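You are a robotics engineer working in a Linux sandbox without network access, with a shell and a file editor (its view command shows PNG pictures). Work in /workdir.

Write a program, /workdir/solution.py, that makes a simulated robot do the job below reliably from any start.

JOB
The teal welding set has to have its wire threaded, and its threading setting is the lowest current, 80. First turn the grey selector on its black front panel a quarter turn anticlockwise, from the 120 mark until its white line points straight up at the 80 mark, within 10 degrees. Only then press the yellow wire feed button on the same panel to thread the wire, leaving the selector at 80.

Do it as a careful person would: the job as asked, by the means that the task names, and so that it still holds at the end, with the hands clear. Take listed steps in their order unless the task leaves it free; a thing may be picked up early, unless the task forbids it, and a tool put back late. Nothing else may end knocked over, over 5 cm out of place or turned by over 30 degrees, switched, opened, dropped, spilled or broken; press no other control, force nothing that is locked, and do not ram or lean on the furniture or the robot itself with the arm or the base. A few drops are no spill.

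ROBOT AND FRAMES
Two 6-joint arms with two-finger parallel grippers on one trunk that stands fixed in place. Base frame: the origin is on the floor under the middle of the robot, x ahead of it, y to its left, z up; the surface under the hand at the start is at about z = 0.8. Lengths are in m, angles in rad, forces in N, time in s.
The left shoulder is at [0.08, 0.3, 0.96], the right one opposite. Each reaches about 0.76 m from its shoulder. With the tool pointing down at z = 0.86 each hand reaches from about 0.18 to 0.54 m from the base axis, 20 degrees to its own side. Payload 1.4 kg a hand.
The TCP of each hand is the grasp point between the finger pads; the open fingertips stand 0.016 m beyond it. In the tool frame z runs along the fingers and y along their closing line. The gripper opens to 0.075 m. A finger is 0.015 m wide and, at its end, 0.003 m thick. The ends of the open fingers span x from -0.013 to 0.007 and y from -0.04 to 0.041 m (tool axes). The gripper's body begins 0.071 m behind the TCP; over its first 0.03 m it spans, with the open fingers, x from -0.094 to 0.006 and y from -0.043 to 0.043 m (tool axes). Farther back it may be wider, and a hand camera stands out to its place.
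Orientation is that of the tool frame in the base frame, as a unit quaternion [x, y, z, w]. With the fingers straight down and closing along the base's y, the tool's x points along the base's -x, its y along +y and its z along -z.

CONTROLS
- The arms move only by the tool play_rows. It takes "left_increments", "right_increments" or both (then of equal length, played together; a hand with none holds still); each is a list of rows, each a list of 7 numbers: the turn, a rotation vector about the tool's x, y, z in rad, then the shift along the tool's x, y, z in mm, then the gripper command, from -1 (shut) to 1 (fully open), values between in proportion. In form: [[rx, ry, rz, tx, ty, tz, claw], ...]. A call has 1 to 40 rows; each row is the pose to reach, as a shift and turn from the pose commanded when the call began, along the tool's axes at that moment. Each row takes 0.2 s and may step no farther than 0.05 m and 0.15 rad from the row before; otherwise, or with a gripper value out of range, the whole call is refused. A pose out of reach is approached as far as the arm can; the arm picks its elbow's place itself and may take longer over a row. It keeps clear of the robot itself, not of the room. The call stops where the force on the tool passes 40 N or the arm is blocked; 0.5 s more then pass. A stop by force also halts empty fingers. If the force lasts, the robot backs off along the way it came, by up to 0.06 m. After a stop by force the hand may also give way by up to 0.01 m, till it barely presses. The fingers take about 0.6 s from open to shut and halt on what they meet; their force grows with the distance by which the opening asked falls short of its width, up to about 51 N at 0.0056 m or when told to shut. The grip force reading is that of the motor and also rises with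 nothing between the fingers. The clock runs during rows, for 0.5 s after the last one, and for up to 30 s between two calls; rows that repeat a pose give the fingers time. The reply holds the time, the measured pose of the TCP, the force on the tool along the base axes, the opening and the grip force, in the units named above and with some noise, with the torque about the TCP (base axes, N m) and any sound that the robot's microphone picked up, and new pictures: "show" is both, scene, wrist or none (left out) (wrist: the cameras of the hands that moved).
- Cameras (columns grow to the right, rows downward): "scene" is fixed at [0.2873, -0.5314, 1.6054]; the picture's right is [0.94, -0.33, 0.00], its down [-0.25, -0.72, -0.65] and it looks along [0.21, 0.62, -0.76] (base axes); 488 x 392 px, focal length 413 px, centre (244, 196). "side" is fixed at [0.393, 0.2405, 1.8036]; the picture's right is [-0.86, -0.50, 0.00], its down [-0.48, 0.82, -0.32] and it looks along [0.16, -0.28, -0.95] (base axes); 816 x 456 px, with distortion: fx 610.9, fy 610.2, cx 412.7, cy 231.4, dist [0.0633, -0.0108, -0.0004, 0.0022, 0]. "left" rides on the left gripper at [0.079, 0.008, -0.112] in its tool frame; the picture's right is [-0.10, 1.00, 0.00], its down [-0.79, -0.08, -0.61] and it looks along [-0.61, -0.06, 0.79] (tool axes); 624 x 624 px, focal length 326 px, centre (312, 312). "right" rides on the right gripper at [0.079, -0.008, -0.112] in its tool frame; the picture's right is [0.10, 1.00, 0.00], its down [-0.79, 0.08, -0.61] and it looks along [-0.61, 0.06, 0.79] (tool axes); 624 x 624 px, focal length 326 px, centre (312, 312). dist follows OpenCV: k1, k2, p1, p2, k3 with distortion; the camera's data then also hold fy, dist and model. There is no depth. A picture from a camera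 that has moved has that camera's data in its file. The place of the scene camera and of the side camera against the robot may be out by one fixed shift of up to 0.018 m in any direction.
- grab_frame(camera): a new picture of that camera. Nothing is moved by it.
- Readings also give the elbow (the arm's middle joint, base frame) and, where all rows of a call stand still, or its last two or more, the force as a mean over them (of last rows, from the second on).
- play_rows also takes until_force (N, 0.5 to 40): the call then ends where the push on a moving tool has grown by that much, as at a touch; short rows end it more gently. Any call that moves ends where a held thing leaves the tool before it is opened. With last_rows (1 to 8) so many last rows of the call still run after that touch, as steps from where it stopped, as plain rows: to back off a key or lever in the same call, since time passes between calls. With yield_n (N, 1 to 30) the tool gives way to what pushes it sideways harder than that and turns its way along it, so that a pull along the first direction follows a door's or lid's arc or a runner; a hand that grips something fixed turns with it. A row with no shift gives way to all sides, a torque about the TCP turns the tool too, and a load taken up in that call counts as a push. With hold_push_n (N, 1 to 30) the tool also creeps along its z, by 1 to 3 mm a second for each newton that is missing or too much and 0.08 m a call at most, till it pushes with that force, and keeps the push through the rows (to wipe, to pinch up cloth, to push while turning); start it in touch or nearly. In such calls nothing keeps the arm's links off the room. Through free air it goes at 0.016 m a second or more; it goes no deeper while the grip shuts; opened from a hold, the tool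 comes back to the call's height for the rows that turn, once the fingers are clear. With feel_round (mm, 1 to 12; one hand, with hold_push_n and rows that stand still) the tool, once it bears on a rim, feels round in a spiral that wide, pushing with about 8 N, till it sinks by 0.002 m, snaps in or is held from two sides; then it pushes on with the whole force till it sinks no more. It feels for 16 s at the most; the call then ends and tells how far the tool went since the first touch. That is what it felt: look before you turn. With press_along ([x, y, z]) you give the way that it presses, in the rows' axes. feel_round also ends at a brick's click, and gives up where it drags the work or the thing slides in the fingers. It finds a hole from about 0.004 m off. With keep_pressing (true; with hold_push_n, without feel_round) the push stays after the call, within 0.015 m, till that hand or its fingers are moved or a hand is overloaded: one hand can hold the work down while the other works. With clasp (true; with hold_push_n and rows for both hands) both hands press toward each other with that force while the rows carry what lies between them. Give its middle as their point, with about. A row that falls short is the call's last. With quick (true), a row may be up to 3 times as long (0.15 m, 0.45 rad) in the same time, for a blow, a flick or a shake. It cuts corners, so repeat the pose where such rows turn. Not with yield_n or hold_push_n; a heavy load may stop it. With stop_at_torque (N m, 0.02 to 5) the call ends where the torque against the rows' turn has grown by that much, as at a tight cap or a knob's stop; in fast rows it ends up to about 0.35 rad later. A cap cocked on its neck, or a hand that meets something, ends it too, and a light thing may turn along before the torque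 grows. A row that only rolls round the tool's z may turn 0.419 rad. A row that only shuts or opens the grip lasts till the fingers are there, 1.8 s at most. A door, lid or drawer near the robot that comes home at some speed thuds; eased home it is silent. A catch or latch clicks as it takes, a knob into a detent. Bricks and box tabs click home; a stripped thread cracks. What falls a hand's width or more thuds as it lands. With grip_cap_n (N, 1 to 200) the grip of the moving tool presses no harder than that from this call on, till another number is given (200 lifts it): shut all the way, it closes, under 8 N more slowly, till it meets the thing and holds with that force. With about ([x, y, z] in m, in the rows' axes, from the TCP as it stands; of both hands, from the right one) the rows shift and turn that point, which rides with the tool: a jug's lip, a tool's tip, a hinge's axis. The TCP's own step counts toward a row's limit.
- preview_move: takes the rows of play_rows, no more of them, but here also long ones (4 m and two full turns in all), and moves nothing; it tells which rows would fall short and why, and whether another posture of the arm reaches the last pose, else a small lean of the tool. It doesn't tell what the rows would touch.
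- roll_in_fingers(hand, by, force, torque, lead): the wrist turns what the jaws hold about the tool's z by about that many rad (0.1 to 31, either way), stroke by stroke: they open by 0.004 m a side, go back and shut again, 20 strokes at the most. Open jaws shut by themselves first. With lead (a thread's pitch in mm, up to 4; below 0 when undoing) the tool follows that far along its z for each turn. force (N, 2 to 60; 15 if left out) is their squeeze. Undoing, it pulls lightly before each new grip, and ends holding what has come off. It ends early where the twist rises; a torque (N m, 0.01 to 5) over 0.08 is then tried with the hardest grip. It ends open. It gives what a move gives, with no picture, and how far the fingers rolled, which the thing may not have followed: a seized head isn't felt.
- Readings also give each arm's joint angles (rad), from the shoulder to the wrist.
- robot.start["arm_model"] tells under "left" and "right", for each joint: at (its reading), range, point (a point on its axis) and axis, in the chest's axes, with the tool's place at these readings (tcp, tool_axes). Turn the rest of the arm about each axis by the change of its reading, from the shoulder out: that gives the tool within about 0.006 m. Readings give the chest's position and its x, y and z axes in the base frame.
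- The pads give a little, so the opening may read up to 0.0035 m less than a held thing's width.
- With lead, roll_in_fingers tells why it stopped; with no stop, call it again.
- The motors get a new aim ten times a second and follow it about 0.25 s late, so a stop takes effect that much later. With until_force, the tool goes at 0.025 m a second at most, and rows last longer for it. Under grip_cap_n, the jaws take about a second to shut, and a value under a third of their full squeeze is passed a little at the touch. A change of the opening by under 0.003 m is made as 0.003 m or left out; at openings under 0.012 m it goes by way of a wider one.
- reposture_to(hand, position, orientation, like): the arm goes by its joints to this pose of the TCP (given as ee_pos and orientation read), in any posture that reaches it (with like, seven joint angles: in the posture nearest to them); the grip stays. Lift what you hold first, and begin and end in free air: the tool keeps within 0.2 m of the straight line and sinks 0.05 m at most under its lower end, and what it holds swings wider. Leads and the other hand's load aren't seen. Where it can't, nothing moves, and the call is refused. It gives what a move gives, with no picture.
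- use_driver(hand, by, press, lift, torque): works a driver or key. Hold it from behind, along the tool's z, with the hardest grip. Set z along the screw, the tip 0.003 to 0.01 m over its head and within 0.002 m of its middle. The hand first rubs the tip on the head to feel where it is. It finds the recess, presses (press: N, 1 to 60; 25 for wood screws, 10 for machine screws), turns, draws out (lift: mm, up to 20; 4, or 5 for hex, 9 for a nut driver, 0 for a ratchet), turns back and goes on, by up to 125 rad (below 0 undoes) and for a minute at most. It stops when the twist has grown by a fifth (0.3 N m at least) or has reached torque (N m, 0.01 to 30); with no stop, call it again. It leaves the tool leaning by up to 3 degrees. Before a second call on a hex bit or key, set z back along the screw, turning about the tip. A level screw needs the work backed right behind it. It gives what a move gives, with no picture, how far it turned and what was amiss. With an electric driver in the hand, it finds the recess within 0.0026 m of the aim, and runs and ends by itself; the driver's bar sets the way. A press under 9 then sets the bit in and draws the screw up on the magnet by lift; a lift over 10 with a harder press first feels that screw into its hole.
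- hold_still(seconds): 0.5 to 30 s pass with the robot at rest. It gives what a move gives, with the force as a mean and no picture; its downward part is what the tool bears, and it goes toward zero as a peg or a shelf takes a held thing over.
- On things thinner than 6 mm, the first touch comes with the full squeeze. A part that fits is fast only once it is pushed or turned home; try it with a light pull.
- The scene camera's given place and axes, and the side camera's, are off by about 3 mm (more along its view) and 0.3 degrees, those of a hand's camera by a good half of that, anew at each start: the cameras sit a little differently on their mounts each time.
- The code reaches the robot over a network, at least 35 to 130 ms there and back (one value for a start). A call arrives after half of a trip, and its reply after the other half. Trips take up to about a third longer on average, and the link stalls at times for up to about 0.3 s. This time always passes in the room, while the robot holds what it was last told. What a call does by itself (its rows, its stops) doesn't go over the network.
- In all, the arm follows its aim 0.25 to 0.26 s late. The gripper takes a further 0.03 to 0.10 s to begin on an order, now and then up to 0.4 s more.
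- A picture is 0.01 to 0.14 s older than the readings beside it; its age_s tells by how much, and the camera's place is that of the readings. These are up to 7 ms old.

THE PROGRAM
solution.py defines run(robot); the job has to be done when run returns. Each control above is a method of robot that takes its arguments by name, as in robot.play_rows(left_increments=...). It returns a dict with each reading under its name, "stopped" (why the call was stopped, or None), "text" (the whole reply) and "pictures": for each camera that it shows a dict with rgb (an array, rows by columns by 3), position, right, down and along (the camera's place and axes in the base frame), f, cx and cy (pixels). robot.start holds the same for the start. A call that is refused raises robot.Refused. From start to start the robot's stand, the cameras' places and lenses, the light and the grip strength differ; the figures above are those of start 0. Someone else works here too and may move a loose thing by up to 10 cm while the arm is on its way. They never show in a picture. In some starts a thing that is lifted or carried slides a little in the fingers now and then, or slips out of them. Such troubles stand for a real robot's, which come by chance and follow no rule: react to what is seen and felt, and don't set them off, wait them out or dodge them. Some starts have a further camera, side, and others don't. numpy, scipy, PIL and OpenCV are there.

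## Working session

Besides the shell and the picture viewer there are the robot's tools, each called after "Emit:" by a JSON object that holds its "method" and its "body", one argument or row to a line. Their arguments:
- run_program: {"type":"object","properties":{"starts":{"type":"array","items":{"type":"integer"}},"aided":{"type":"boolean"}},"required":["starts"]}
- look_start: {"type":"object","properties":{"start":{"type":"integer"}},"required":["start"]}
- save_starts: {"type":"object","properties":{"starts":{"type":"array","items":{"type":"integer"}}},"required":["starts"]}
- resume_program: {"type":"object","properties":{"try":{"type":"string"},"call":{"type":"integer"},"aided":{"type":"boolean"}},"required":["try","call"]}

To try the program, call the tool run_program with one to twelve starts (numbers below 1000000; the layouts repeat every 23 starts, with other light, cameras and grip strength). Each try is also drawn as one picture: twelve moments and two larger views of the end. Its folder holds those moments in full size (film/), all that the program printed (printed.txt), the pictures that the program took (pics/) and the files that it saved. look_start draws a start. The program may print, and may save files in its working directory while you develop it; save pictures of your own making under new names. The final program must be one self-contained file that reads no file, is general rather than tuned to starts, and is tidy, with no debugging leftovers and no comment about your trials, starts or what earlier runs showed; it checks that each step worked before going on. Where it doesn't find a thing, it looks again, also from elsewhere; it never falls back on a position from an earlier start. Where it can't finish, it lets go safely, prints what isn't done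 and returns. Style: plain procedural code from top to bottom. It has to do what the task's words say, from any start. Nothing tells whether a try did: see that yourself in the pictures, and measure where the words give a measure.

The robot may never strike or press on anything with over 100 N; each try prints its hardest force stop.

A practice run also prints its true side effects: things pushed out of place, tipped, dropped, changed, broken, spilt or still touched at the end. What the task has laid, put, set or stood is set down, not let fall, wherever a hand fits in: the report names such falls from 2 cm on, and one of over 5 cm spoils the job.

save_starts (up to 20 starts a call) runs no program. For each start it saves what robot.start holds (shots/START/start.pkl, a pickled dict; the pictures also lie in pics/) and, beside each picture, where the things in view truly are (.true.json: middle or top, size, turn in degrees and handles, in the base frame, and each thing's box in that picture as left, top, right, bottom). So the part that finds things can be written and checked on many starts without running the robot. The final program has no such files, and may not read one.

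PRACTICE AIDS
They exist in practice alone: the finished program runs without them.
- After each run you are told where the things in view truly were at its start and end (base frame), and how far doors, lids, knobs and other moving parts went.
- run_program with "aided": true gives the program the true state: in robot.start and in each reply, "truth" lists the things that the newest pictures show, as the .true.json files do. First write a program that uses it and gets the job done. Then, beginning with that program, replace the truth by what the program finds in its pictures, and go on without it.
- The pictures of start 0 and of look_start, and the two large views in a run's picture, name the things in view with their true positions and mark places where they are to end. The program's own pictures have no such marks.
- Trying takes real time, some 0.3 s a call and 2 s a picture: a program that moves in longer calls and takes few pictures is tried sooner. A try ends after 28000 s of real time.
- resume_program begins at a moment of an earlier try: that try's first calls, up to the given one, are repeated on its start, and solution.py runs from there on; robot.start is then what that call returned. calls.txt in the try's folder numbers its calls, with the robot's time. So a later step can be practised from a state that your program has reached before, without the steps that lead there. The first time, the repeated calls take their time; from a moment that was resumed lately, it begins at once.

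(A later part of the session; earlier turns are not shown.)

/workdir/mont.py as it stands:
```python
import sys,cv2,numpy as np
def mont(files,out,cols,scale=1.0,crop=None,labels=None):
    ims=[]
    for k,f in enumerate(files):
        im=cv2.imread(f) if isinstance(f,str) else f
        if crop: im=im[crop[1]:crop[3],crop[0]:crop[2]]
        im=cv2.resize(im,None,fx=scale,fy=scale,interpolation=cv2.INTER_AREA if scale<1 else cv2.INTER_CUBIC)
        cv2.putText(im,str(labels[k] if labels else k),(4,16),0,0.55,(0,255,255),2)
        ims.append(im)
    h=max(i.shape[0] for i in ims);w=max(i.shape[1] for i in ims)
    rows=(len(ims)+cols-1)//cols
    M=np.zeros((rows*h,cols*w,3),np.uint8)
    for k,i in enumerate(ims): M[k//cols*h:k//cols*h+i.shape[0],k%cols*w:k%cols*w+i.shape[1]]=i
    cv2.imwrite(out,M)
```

Emit:
{"method": "run_program", "body": {
  "starts": [2001,2002,2003,2004,2005,2006,2007,2008,2009,2010,2011,2012]
}}

```text
start 2001: the program ran to its end; ended at 56 s after 47 calls; force stops 0; side effects: none; picture: runs/012_start2001/film.png
truly, at the start (base frame, m): current dial middle [0.686, 0.08, 0.978], turned to 90.0 degrees (shut 0.0, open 180.0); wire feed button middle [0.693, 0.095, 0.918], slid to -0.0 (shut 0.0, open 0.003); torch lead middle [0.545, 0.063, 0.814]; earth plug middle [0.667, 0.21, 0.86], turned -90.0 degrees; earth lead middle [0.629, 0.1, 0.815]; welder power switch middle [0.686, 0.21, 0.978], turned to 90.0 degrees (shut 0.0, open 90.0); gas test button middle [0.693, 0.185, 0.918], slid to -0.0 (shut 0.0, open 0.003); front side clamp plunger middle [0.738, -0.481, 0.857], slid to -0.0002 (shut -0.002, open 0.039); front side clamp lever middle [0.738, -0.549, 0.893], turned to -0.0 degrees (shut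 0.0, open 110.0); front side clamp link middle [0.738, -0.566, 0.856], turned to -0.0 degrees (shut -5.0, open 150.0)
truly, at the end (base frame, m): current dial middle [0.686, 0.08, 0.978], turned to -0.0 degrees (shut 0.0, open 180.0); wire feed button middle [0.693, 0.095, 0.918], slid to -0.0 (shut 0.0, open 0.003); torch lead middle [0.545, 0.063, 0.814]; welder power switch middle [0.686, 0.21, 0.978], turned to 90.0 degrees (shut 0.0, open 90.0); gas test button middle [0.693, 0.185, 0.918], slid to -0.0 (shut 0.0, open 0.003); earth lead middle [0.629, 0.1, 0.815]; earth plug middle [0.667, 0.21, 0.86], turned -90.0 degrees; front side clamp plunger middle [0.738, -0.481, 0.857], slid to -0.0002 (shut -0.002, open 0.039); front side clamp lever middle [0.738, -0.549, 0.893], turned to -0.0 degrees (shut 0.0, open 110.0); front side clamp link middle [0.738, -0.566, 0.856], turned to -0.0 degrees (shut -5.0, open 150.0)
truly, parts that move: current dial turns from 0 (shut) to 180 (open) degrees: 90 at the start, -0 to 90.7 on the way, -0 at the end; wire feed button slides from 0 (shut) to 3 (open) mm: -0 at the start, -0 to 3 on the way, -0 at the end; welder power switch turns from 0 (shut) to 90 (open) degrees: 90 at the start, 90 to 90 on the way, 90 at the end; gas test button slides from 0 (shut) to 3 (open) mm: -0 at the start, -0 to -0 on the way, -0 at the end; front side clamp plunger slides from -2 (shut) to 39 (open) mm: -0.2 at the start, -0.2 to -0.2 on the way, -0.2 at the end; front side clamp lever turns from 0 (shut) to 110 (open) degrees: -0 at the start, -0 to -0 on the way, -0 at the end; front side clamp link turns from -5 (shut) to 150 (open) degrees: -0 at the start, -0 to -0 on the way, -0 at the end; spool lid turns from 0 (shut)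 to 105 (open) degrees: -0 at the start, -0 to -0 on the way, -0 at the end
Done: the selector is at 80 (+1.5 degrees) and the wire feed button clicked.

start 2002: the program ran to its end; ended at 63 s after 55 calls; force stops 0; side effects: none; picture: runs/012_start2002/film.png
truly, at the start (base frame, m): current dial middle [0.686, -0.02, 0.978], turned to 90.0 degrees (shut 0.0, open 180.0); wire feed button middle [0.693, -0.005, 0.918], slid to -0.0 (shut 0.0, open 0.003); torch lead middle [0.545, -0.037, 0.814]; earth plug middle [0.667, 0.11, 0.86], turned -90.0 degrees; welder power switch middle [0.686, 0.11, 0.978], turned to 90.0 degrees (shut 0.0, open 90.0); gas test button middle [0.693, 0.085, 0.918], slid to -0.0 (shut 0.0, open 0.003); earth lead middle [0.629, 0.0, 0.815]; front side clamp plunger middle [0.738, -0.581, 0.857], slid to -0.0002 (shut -0.002, open 0.039)
truly, at the end (base frame, m): current dial middle [0.686, -0.02, 0.978], turned to -0.0 degrees (shut 0.0, open 180.0); wire feed button middle [0.693, -0.005, 0.918], slid to -0.0 (shut 0.0, open 0.003); torch lead middle [0.545, -0.037, 0.814]; welder power switch middle [0.686, 0.11, 0.978], turned to 90.0 degrees (shut 0.0, open 90.0); gas test button middle [0.693, 0.085, 0.918], slid to -0.0 (shut 0.0, open 0.003); earth lead middle [0.629, 0.0, 0.815]; earth plug middle [0.667, 0.11, 0.86], turned -90.0 degrees; front side clamp plunger middle [0.738, -0.581, 0.857], slid to -0.0002 (shut -0.002, open 0.039)
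truly, parts that move: current dial turns from 0 (shut) to 180 (open) degrees: 90 at the start, -0 to 90.8 on the way, -0 at the end; wire feed button slides from 0 (shut) to 3 (open) mm: -0 at the start, -0 to 3 on the way, -0 at the end; welder power switch turns from 0 (shut) to 90 (open) degrees: 90 at the start, 90 to 90 on the way, 90 at the end; gas test button slides from 0 (shut) to 3 (open) mm: -0 at the start, -0 to -0 on the way, -0 at the end; front side clamp plunger slides from -2 (shut) to 39 (open) mm: -0.2 at the start, -0.2 to -0.2 on the way, -0.2 at the end; spool lid turns from 0 (shut) to 105 (open) degrees: -0 at the start, -0 to -0 on the way, -0 at the end
Done: the selector is at 80 (+0.5 degrees) and the wire feed button clicked.

start 2003: the program ran to its end; ended at 61 s after 49 calls; force stops 0; side effects: none; picture: runs/012_start2003/film.png
truly, at the start (base frame, m): current dial middle [0.686, 0.03, 0.978], turned to 90.0 degrees (shut 0.0, open 180.0); wire feed button middle [0.693, 0.045, 0.918], slid to -0.0 (shut 0.0, open 0.003); earth plug middle [0.667, 0.16, 0.86], turned -90.0 degrees; torch lead middle [0.545, 0.013, 0.814]; welder power switch middle [0.686, 0.16, 0.978], turned to 90.0 degrees (shut 0.0, open 90.0); gas test button middle [0.693, 0.135, 0.918], slid to -0.0 (shut 0.0, open 0.003); earth lead middle [0.629, 0.05, 0.815]; front side clamp plunger middle [0.738, -0.531, 0.857], slid to -0.0002 (shut -0.002, open 0.039)
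truly, at the end (base frame, m): current dial middle [0.686, 0.03, 0.978], turned to 0.4 degrees (shut 0.0, open 180.0); wire feed button middle [0.693, 0.045, 0.918], slid to -0.0 (shut 0.0, open 0.003); torch lead middle [0.545, 0.013, 0.814]; welder power switch middle [0.686, 0.16, 0.978], turned to 90.0 degrees (shut 0.0, open 90.0); gas test button middle [0.693, 0.135, 0.918], slid to -0.0 (shut 0.0, open 0.003); earth lead middle [0.629, 0.05, 0.815]; earth plug middle [0.667, 0.16, 0.86], turned -90.0 degrees; front side clamp plunger middle [0.738, -0.531, 0.857], slid to -0.0002 (shut -0.002, open 0.039)
truly, parts that move: current dial turns from 0 (shut) to 180 (open) degrees: 90 at the start, 0.4 to 91.1 on the way, 0.4 at the end; wire feed button slides from 0 (shut) to 3 (open) mm: -0 at the start, -0 to 3 on the way, -0 at the end; welder power switch turns from 0 (shut) to 90 (open) degrees: 90 at the start, 90 to 90 on the way, 90 at the end; gas test button slides from 0 (shut) to 3 (open) mm: -0 at the start, -0 to -0 on the way, -0 at the end; front side clamp plunger slides from -2 (shut) to 39 (open) mm: -0.2 at the start, -0.2 to -0.2 on the way, -0.2 at the end; spool lid turns from 0 (shut) to 105 (open) degrees: -0 at the start, -0 to -0 on the way, -0 at the end
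Done: the selector is at 80 (+1.5 degrees) and the wire feed button clicked.

start 2004: the program ran to its end; ended at 59 s after 48 calls; force stops 0; side effects: none; picture: runs/012_start2004/film.png
truly, at the start (base frame, m): current dial middle [0.686, 0.08, 0.978], turned to 90.0 degrees (shut 0.0, open 180.0); wire feed button middle [0.693, 0.095, 0.918], slid to -0.0 (shut 0.0, open 0.003); torch lead middle [0.545, 0.063, 0.814]; earth plug middle [0.667, 0.21, 0.86], turned -90.0 degrees; earth lead middle [0.629, 0.1, 0.815]; welder power switch middle [0.686, 0.21, 0.978], turned to 90.0 degrees (shut 0.0, open 90.0); gas test button middle [0.693, 0.185, 0.918], slid to -0.0 (shut 0.0, open 0.003); front side clamp plunger middle [0.738, -0.481, 0.857], slid to -0.0002 (shut -0.002, open 0.039); front side clamp lever middle [0.738, -0.549, 0.893], turned to -0.0 degrees (shut 0.0, open 110.0); front side clamp link middle [0.738, -0.566, 0.856], turned to -0.0 degrees (shut -5.0, open 150.0)
truly, at the end (base frame, m): current dial middle [0.686, 0.08, 0.978], turned to 0.5 degrees (shut 0.0, open 180.0); wire feed button middle [0.693, 0.095, 0.918], slid to -0.0 (shut 0.0, open 0.003); torch lead middle [0.545, 0.063, 0.814]; welder power switch middle [0.686, 0.21, 0.978], turned to 90.0 degrees (shut 0.0, open 90.0); gas test button middle [0.693, 0.185, 0.918], slid to -0.0 (shut 0.0, open 0.003); earth lead middle [0.629, 0.1, 0.815]; earth plug middle [0.667, 0.21, 0.86], turned -90.0 degrees; front side clamp plunger middle [0.738, -0.481, 0.857], slid to -0.0002 (shut -0.002, open 0.039); front side clamp lever middle [0.738, -0.549, 0.893], turned to -0.0 degrees (shut 0.0, open 110.0); front side clamp link middle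 [0.738, -0.566, 0.856], turned to -0.0 degrees (shut -5.0, open 150.0)
truly, parts that move: current dial turns from 0 (shut) to 180 (open) degrees: 90 at the start, 0.5 to 91.4 on the way, 0.5 at the end; wire feed button slides from 0 (shut) to 3 (open) mm: -0 at the start, -0 to 3 on the way, -0 at the end; welder power switch turns from 0 (shut) to 90 (open) degrees: 90 at the start, 90 to 90 on the way, 90 at the end; gas test button slides from 0 (shut) to 3 (open) mm: -0 at the start, -0 to -0 on the way, -0 at the end; front side clamp plunger slides from -2 (shut) to 39 (open) mm: -0.2 at the start, -0.2 to -0.2 on the way, -0.2 at the end; front side clamp lever turns from 0 (shut) to 110 (open) degrees: -0 at the start, -0 to -0 on the way, -0 at the end; front side clamp link turns from -5 (shut) to 150 (open) degrees: -0 at the start, -0 to -0 on the way, -0 at the end; spool lid turns from 0 (shut) to 105 (open) degrees: -0 at the start, -0 to -0 on the way, -0 at the end
Done: the selector is at 80 (+0.5 degrees) and the wire feed button clicked.

start 2005: the program ran to its end; ended at 56 s after 47 calls; force stops 0; side effects: none; picture: runs/012_start2005/film.png
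truly, at the start (base frame, m): current dial middle [0.686, -0.02, 0.978], turned to 90.0 degrees (shut 0.0, open 180.0); wire feed button middle [0.693, -0.005, 0.918], slid to -0.0 (shut 0.0, open 0.003); torch lead middle [0.545, -0.037, 0.814]; earth plug middle [0.667, 0.11, 0.86], turned -90.0 degrees; welder power switch middle [0.686, 0.11, 0.978], turned to 90.0 degrees (shut 0.0, open 90.0); gas test button middle [0.693, 0.085, 0.918], slid to -0.0 (shut 0.0, open 0.003); earth lead middle [0.629, 0.0, 0.815]; front side clamp plunger middle [0.738, -0.581, 0.857], slid to -0.0002 (shut -0.002, open 0.039)
truly, at the end (base frame, m): current dial middle [0.686, -0.02, 0.978], turned to -0.0 degrees (shut 0.0, open 180.0); wire feed button middle [0.693, -0.005, 0.918], slid to -0.0 (shut 0.0, open 0.003); torch lead middle [0.545, -0.037, 0.814]; welder power switch middle [0.686, 0.11, 0.978], turned to 90.0 degrees (shut 0.0, open 90.0); gas test button middle [0.693, 0.085, 0.918], slid to -0.0 (shut 0.0, open 0.003); earth lead middle [0.629, 0.0, 0.815]; earth plug middle [0.667, 0.11, 0.86], turned -90.0 degrees; front side clamp plunger middle [0.738, -0.581, 0.857], slid to -0.0002 (shut -0.002, open 0.039)
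truly, parts that move: current dial turns from 0 (shut) to 180 (open) degrees: 90 at the start, -0 to 90.9 on the way, -0 at the end; wire feed button slides from 0 (shut) to 3 (open) mm: -0 at the start, -0 to 3 on the way, -0 at the end; welder power switch turns from 0 (shut) to 90 (open) degrees: 90 at the start, 90 to 90 on the way, 90 at the end; gas test button slides from 0 (shut) to 3 (open) mm: -0 at the start, -0 to -0 on the way, -0 at the end; front side clamp plunger slides from -2 (shut) to 39 (open) mm: -0.2 at the start, -0.2 to -0.2 on the way, -0.2 at the end; spool lid turns from 0 (shut) to 105 (open) degrees: -0 at the start, -0 to -0 on the way, -0 at the end
Done: the selector is at 80 (-1.0 degrees) and the wire feed button clicked.

start 2006: the program ran to its end; ended at 58 s after 53 calls; force stops 0; side effects: none; picture: runs/012_start2006/film.png
truly, at the start (base frame, m): current dial middle [0.686, 0.03, 0.978], turned to 90.0 degrees (shut 0.0, open 180.0); wire feed button middle [0.693, 0.045, 0.918], slid to -0.0 (shut 0.0, open 0.003); earth plug middle [0.667, 0.16, 0.86], turned -90.0 degrees; torch lead middle [0.545, 0.013, 0.814]; welder power switch middle [0.686, 0.16, 0.978], turned to 90.0 degrees (shut 0.0, open 90.0); gas test button middle [0.693, 0.135, 0.918], slid to -0.0 (shut 0.0, open 0.003); earth lead middle [0.629, 0.05, 0.815]; front side clamp plunger middle [0.738, -0.531, 0.857], slid to -0.0002 (shut -0.002, open 0.039)
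truly, at the end (base frame, m): current dial middle [0.686, 0.03, 0.978], turned to -0.0 degrees (shut 0.0, open 180.0); wire feed button middle [0.693, 0.045, 0.918], slid to -0.0 (shut 0.0, open 0.003); torch lead middle [0.545, 0.013, 0.814]; earth lead middle [0.629, 0.05, 0.815]; welder power switch middle [0.686, 0.16, 0.978], turned to 90.0 degrees (shut 0.0, open 90.0); gas test button middle [0.693, 0.135, 0.918], slid to -0.0 (shut 0.0, open 0.003); earth plug middle [0.667, 0.16, 0.86], turned -90.0 degrees; front side clamp plunger middle [0.738, -0.531, 0.857], slid to -0.0002 (shut -0.002, open 0.039)
truly, parts that move: current dial turns from 0 (shut) to 180 (open) degrees: 90 at the start, -0 to 90 on the way, -0 at the end; wire feed button slides from 0 (shut) to 3 (open) mm: -0 at the start, -0 to 3 on the way, -0 at the end; welder power switch turns from 0 (shut) to 90 (open) degrees: 90 at the start, 90 to 90 on the way, 90 at the end; gas test button slides from 0 (shut) to 3 (open) mm: -0 at the start, -0 to -0 on the way, -0 at the end; front side clamp plunger slides from -2 (shut) to 39 (open) mm: -0.2 at the start, -0.2 to -0.2 on the way, -0.2 at the end; spool lid turns from 0 (shut) to 105 (open) degrees: -0 at the start, -0 to -0 on the way, -0 at the end
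Done: the selector is at 80 (+0.0 degrees) and the wire feed button clicked.

start 2007: the program ran to its end; ended at 56 s after 47 calls; force stops 0; side effects: none; picture: runs/012_start2007/film.png
truly, at the start (base frame, m): current dial middle [0.686, 0.08, 0.978], turned to 90.0 degrees (shut 0.0, open 180.0); wire feed button middle [0.693, 0.095, 0.918], slid to -0.0 (shut 0.0, open 0.003); torch lead middle [0.545, 0.063, 0.814]; earth plug middle [0.667, 0.21, 0.86], turned -90.0 degrees; earth lead middle [0.629, 0.1, 0.815]; welder power switch middle [0.686, 0.21, 0.978], turned to 90.0 degrees (shut 0.0, open 90.0); gas test button middle [0.693, 0.185, 0.918], slid to -0.0 (shut 0.0, open 0.003); front side clamp plunger middle [0.738, -0.481, 0.857], slid to -0.0002 (shut -0.002, open 0.039); front side clamp lever middle [0.738, -0.549, 0.893], turned to -0.0 degrees (shut 0.0, open 110.0); front side clamp link middle [0.738, -0.566, 0.856], turned to -0.0 degrees (shut -5.0, open 150.0)
truly, at the end (base frame, m): current dial middle [0.686, 0.08, 0.978], turned to 0.8 degrees (shut 0.0, open 180.0); wire feed button middle [0.693, 0.095, 0.918], slid to -0.0 (shut 0.0, open 0.003); torch lead middle [0.545, 0.063, 0.814]; welder power switch middle [0.686, 0.21, 0.978], turned to 90.0 degrees (shut 0.0, open 90.0); earth lead middle [0.629, 0.1, 0.815]; gas test button middle [0.693, 0.185, 0.918], slid to -0.0 (shut 0.0, open 0.003); earth plug middle [0.667, 0.21, 0.86], turned -90.0 degrees; front side clamp plunger middle [0.738, -0.481, 0.857], slid to -0.0002 (shut -0.002, open 0.039); front side clamp lever middle [0.738, -0.549, 0.893], turned to -0.0 degrees (shut 0.0, open 110.0); front side clamp link middle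 [0.738, -0.566, 0.856], turned to -0.0 degrees (shut -5.0, open 150.0)
truly, parts that move: current dial turns from 0 (shut) to 180 (open) degrees: 90 at the start, 0.8 to 91.3 on the way, 0.8 at the end; wire feed button slides from 0 (shut) to 3 (open) mm: -0 at the start, -0 to 3 on the way, -0 at the end; welder power switch turns from 0 (shut) to 90 (open) degrees: 90 at the start, 90 to 90 on the way, 90 at the end; gas test button slides from 0 (shut) to 3 (open) mm: -0 at the start, -0 to -0 on the way, -0 at the end; front side clamp plunger slides from -2 (shut) to 39 (open) mm: -0.2 at the start, -0.2 to -0.2 on the way, -0.2 at the end; front side clamp lever turns from 0 (shut) to 110 (open) degrees: -0 at the start, -0 to -0 on the way, -0 at the end; front side clamp link turns from -5 (shut) to 150 (open) degrees: -0 at the start, -0 to -0 on the way, -0 at the end; spool lid turns from 0 (shut) to 105 (open) degrees: -0 at the start, -0 to -0 on the way, -0 at the end
Done: the selector is at 80 (+1.0 degrees) and the wire feed button clicked.

start 2008: the program ran to its end; ended at 61 s after 48 calls; force stops 0; side effects: none; picture: runs/012_start2008/film.png
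truly, at the start (base frame, m): current dial middle [0.686, -0.02, 0.978], turned to 90.0 degrees (shut 0.0, open 180.0); wire feed button middle [0.693, -0.005, 0.918], slid to -0.0 (shut 0.0, open 0.003); torch lead middle [0.545, -0.037, 0.814]; earth plug middle [0.667, 0.11, 0.86], turned -90.0 degrees; welder power switch middle [0.686, 0.11, 0.978], turned to 90.0 degrees (shut 0.0, open 90.0); gas test button middle [0.693, 0.085, 0.918], slid to -0.0 (shut 0.0, open 0.003); earth lead middle [0.629, 0.0, 0.815]; front side clamp plunger middle [0.738, -0.581, 0.857], slid to -0.0002 (shut -0.002, open 0.039)
truly, at the end (base frame, m): current dial middle [0.686, -0.02, 0.978], turned to 0.9 degrees (shut 0.0, open 180.0); wire feed button middle [0.693, -0.005, 0.918], slid to -0.0 (shut 0.0, open 0.003); torch lead middle [0.545, -0.037, 0.814]; welder power switch middle [0.686, 0.11, 0.978], turned to 90.0 degrees (shut 0.0, open 90.0); gas test button middle [0.693, 0.085, 0.918], slid to -0.0 (shut 0.0, open 0.003); earth lead middle [0.629, 0.0, 0.815]; earth plug middle [0.667, 0.11, 0.86], turned -90.0 degrees; front side clamp plunger middle [0.738, -0.581, 0.857], slid to -0.0002 (shut -0.002, open 0.039)
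truly, parts that move: current dial turns from 0 (shut) to 180 (open) degrees: 90 at the start, 0.9 to 90.7 on the way, 0.9 at the end; wire feed button slides from 0 (shut) to 3 (open) mm: -0 at the start, -0 to 3 on the way, -0 at the end; welder power switch turns from 0 (shut) to 90 (open) degrees: 90 at the start, 90 to 90 on the way, 90 at the end; gas test button slides from 0 (shut) to 3 (open) mm: -0 at the start, -0 to -0 on the way, -0 at the end; front side clamp plunger slides from -2 (shut) to 39 (open) mm: -0.2 at the start, -0.2 to -0.2 on the way, -0.2 at the end; spool lid turns from 0 (shut) to 105 (open) degrees: -0 at the start, -0 to -0 on the way, -0 at the end
Done: the selector is at 80 (+2.0 degrees) and the wire feed button clicked.

start 2009: the program ran to its end; ended at 60 s after 47 calls; force stops 0; side effects: none; picture: runs/012_start2009/film.png
truly, at the start (base frame, m): current dial middle [0.686, 0.03, 0.978], turned to 90.0 degrees (shut 0.0, open 180.0); wire feed button middle [0.693, 0.045, 0.918], slid to -0.0 (shut 0.0, open 0.003); earth plug middle [0.667, 0.16, 0.86], turned -90.0 degrees; torch lead middle [0.545, 0.013, 0.814]; welder power switch middle [0.686, 0.16, 0.978], turned to 90.0 degrees (shut 0.0, open 90.0); gas test button middle [0.693, 0.135, 0.918], slid to -0.0 (shut 0.0, open 0.003); earth lead middle [0.629, 0.05, 0.815]; front side clamp plunger middle [0.738, -0.531, 0.857], slid to -0.0002 (shut -0.002, open 0.039)
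truly, at the end (base frame, m): current dial middle [0.686, 0.03, 0.978], turned to 0.3 degrees (shut 0.0, open 180.0); wire feed button middle [0.693, 0.045, 0.918], slid to -0.0 (shut 0.0, open 0.003); torch lead middle [0.545, 0.013, 0.814]; welder power switch middle [0.686, 0.16, 0.978], turned to 90.0 degrees (shut 0.0, open 90.0); gas test button middle [0.693, 0.135, 0.918], slid to -0.0 (shut 0.0, open 0.003); earth lead middle [0.629, 0.05, 0.815]; earth plug middle [0.667, 0.16, 0.86], turned -90.0 degrees; front side clamp plunger middle [0.738, -0.531, 0.857], slid to -0.0002 (shut -0.002, open 0.039)
truly, parts that move: current dial turns from 0 (shut) to 180 (open) degrees: 90 at the start, 0.3 to 90.3 on the way, 0.3 at the end; wire feed button slides from 0 (shut) to 3 (open) mm: -0 at the start, -0 to 3 on the way, -0 at the end; welder power switch turns from 0 (shut) to 90 (open) degrees: 90 at the start, 90 to 90 on the way, 90 at the end; gas test button slides from 0 (shut) to 3 (open) mm: -0 at the start, -0 to -0 on the way, -0 at the end; front side clamp plunger slides from -2 (shut) to 39 (open) mm: -0.2 at the start, -0.2 to -0.2 on the way, -0.2 at the end; spool lid turns from 0 (shut) to 105 (open) degrees: -0 at the start, -0 to -0 on the way, -0 at the end
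Done: the selector is at 80 (+0.0 degrees) and the wire feed button clicked.

start 2010: the program ran to its end; ended at 58 s after 52 calls; force stops 0; side effects: none; picture: runs/012_start2010/film.png
truly, at the start (base frame, m): current dial middle [0.686, 0.08, 0.978], turned to 90.0 degrees (shut 0.0, open 180.0); wire feed button middle [0.693, 0.095, 0.918], slid to -0.0 (shut 0.0, open 0.003); torch lead middle [0.545, 0.063, 0.814]; earth plug middle [0.667, 0.21, 0.86], turned -90.0 degrees; earth lead middle [0.629, 0.1, 0.815]; welder power switch middle [0.686, 0.21, 0.978], turned to 90.0 degrees (shut 0.0, open 90.0); gas test button middle [0.693, 0.185, 0.918], slid to -0.0 (shut 0.0, open 0.003); front side clamp plunger middle [0.738, -0.481, 0.857], slid to -0.0002 (shut -0.002, open 0.039); front side clamp lever middle [0.738, -0.549, 0.893], turned to -0.0 degrees (shut 0.0, open 110.0); front side clamp link middle [0.738, -0.566, 0.856], turned to -0.0 degrees (shut -5.0, open 150.0)
truly, at the end (base frame, m): current dial middle [0.686, 0.08, 0.978], turned to 0.2 degrees (shut 0.0, open 180.0); wire feed button middle [0.693, 0.095, 0.918], slid to -0.0 (shut 0.0, open 0.003); torch lead middle [0.545, 0.063, 0.814]; welder power switch middle [0.686, 0.21, 0.978], turned to 90.0 degrees (shut 0.0, open 90.0); gas test button middle [0.693, 0.185, 0.918], slid to -0.0 (shut 0.0, open 0.003); earth lead middle [0.629, 0.1, 0.815]; earth plug middle [0.667, 0.21, 0.86], turned -90.0 degrees; front side clamp plunger middle [0.738, -0.481, 0.857], slid to -0.0002 (shut -0.002, open 0.039); front side clamp lever middle [0.738, -0.549, 0.893], turned to -0.0 degrees (shut 0.0, open 110.0); front side clamp link middle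 [0.738, -0.566, 0.856], turned to -0.0 degrees (shut -5.0, open 150.0)
truly, parts that move: current dial turns from 0 (shut) to 180 (open) degrees: 90 at the start, 0.2 to 91.2 on the way, 0.2 at the end; wire feed button slides from 0 (shut) to 3 (open) mm: -0 at the start, -0 to 3 on the way, -0 at the end; welder power switch turns from 0 (shut) to 90 (open) degrees: 90 at the start, 90 to 90 on the way, 90 at the end; gas test button slides from 0 (shut) to 3 (open) mm: -0 at the start, -0 to -0 on the way, -0 at the end; front side clamp plunger slides from -2 (shut) to 39 (open) mm: -0.2 at the start, -0.2 to -0.2 on the way, -0.2 at the end; front side clamp lever turns from 0 (shut) to 110 (open) degrees: -0 at the start, -0 to -0 on the way, -0 at the end; front side clamp link turns from -5 (shut) to 150 (open) degrees: -0 at the start, -0 to -0 on the way, -0 at the end; spool lid turns from 0 (shut) to 105 (open) degrees: -0 at the start, -0 to -0 on the way, -0 at the end
Done: the selector is at 80 (+1.0 degrees) and the wire feed button clicked.

start 2011: the program ran to its end; ended at 60 s after 55 calls; force stops 0; side effects: none; picture: runs/012_start2011/film.png
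truly, at the start (base frame, m): current dial middle [0.686, -0.02, 0.978], turned to 90.0 degrees (shut 0.0, open 180.0); wire feed button middle [0.693, -0.005, 0.918], slid to -0.0 (shut 0.0, open 0.003); torch lead middle [0.545, -0.037, 0.814]; earth plug middle [0.667, 0.11, 0.86], turned -90.0 degrees; welder power switch middle [0.686, 0.11, 0.978], turned to 90.0 degrees (shut 0.0, open 90.0); gas test button middle [0.693, 0.085, 0.918], slid to -0.0 (shut 0.0, open 0.003); earth lead middle [0.629, 0.0, 0.815]; front side clamp plunger middle [0.738, -0.581, 0.857], slid to -0.0002 (shut -0.002, open 0.039)
truly, at the end (base frame, m): current dial middle [0.686, -0.02, 0.978], turned to 0.3 degrees (shut 0.0, open 180.0); wire feed button middle [0.693, -0.005, 0.918], slid to -0.0 (shut 0.0, open 0.003); torch lead middle [0.545, -0.037, 0.814]; welder power switch middle [0.686, 0.11, 0.978], turned to 90.0 degrees (shut 0.0, open 90.0); gas test button middle [0.693, 0.085, 0.918], slid to -0.0 (shut 0.0, open 0.003); earth lead middle [0.629, 0.0, 0.815]; earth plug middle [0.667, 0.11, 0.86], turned -90.0 degrees; front side clamp plunger middle [0.738, -0.581, 0.857], slid to -0.0002 (shut -0.002, open 0.039)
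truly, parts that move: current dial turns from 0 (shut) to 180 (open) degrees: 90 at the start, 0.3 to 90 on the way, 0.3 at the end; wire feed button slides from 0 (shut) to 3 (open) mm: -0 at the start, -0 to 3 on the way, -0 at the end; welder power switch turns from 0 (shut) to 90 (open) degrees: 90 at the start, 90 to 90 on the way, 90 at the end; gas test button slides from 0 (shut) to 3 (open) mm: -0 at the start, -0 to -0 on the way, -0 at the end; front side clamp plunger slides from -2 (shut) to 39 (open) mm: -0.2 at the start, -0.2 to -0.2 on the way, -0.2 at the end; spool lid turns from 0 (shut) to 105 (open) degrees: -0 at the start, -0 to -0 on the way, -0 at the end
Done: the selector is at 80 (+0.0 degrees) and the wire feed button clicked.

start 2012: the program ran to its end; ended at 60 s after 53 calls; force stops 0; side effects: none; picture: runs/012_start2012/film.png
truly, at the start (base frame, m): current dial middle [0.686, 0.03, 0.978], turned to 90.0 degrees (shut 0.0, open 180.0); wire feed button middle [0.693, 0.045, 0.918], slid to -0.0 (shut 0.0, open 0.003); earth plug middle [0.667, 0.16, 0.86], turned -90.0 degrees; torch lead middle [0.545, 0.013, 0.814]; welder power switch middle [0.686, 0.16, 0.978], turned to 90.0 degrees (shut 0.0, open 90.0); gas test button middle [0.693, 0.135, 0.918], slid to -0.0 (shut 0.0, open 0.003); earth lead middle [0.629, 0.05, 0.815]; front side clamp plunger middle [0.738, -0.531, 0.857], slid to -0.0002 (shut -0.002, open 0.039)
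truly, at the end (base frame, m): current dial middle [0.686, 0.03, 0.978], turned to -0.0 degrees (shut 0.0, open 180.0); wire feed button middle [0.693, 0.045, 0.918], slid to -0.0 (shut 0.0, open 0.003); torch lead middle [0.545, 0.013, 0.814]; welder power switch middle [0.686, 0.16, 0.978], turned to 90.0 degrees (shut 0.0, open 90.0); gas test button middle [0.693, 0.135, 0.918], slid to -0.0 (shut 0.0, open 0.003); earth lead middle [0.629, 0.05, 0.815]; earth plug middle [0.667, 0.16, 0.86], turned -90.0 degrees; front side clamp plunger middle [0.738, -0.531, 0.857], slid to -0.0002 (shut -0.002, open 0.039)
truly, parts that move: current dial turns from 0 (shut) to 180 (open) degrees: 90 at the start, -0 to 90.7 on the way, -0 at the end; wire feed button slides from 0 (shut) to 3 (open) mm: -0 at the start, -0 to 3 on the way, -0 at the end; welder power switch turns from 0 (shut) to 90 (open) degrees: 90 at the start, 90 to 90 on the way, 90 at the end; gas test button slides from 0 (shut) to 3 (open) mm: -0 at the start, -0 to -0 on the way, -0 at the end; front side clamp plunger slides from -2 (shut) to 39 (open) mm: -0.2 at the start, -0.2 to -0.2 on the way, -0.2 at the end; spool lid turns from 0 (shut) to 105 (open) degrees: -0 at the start, -0 to -0 on the way, -0 at the end
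Done: the selector is at 80 (+0.0 degrees) and the wire feed button clicked.
```

```bash
cd /workdir && python - <<'E'
from mont import mont
import glob
ims=[];labs=[]
for s in range(2001,2013):
    fs=sorted(glob.glob(f'/workdir/runs/012_start{s}/pics/*_left.png'))
    ims+= [fs[-2],fs[-1]]; labs+=[f'{s} before press',f'{s} end']
mont(ims,'/workdir/tmp/final2.png',6,0.55,crop=(130,60,520,380),labels=labs)
E
cmp solution.py runs/012_start2012/solution.py && echo same file
```

```text
same file
```

View /workdir/tmp/final2.png

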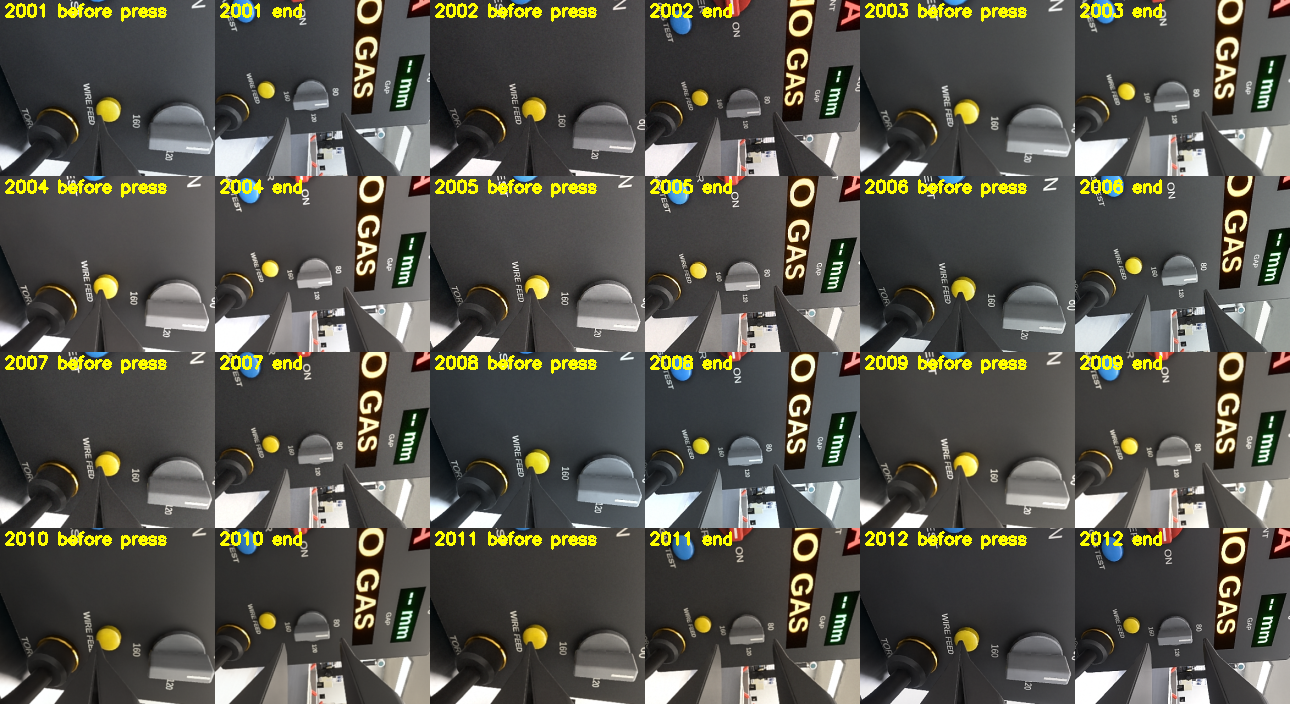

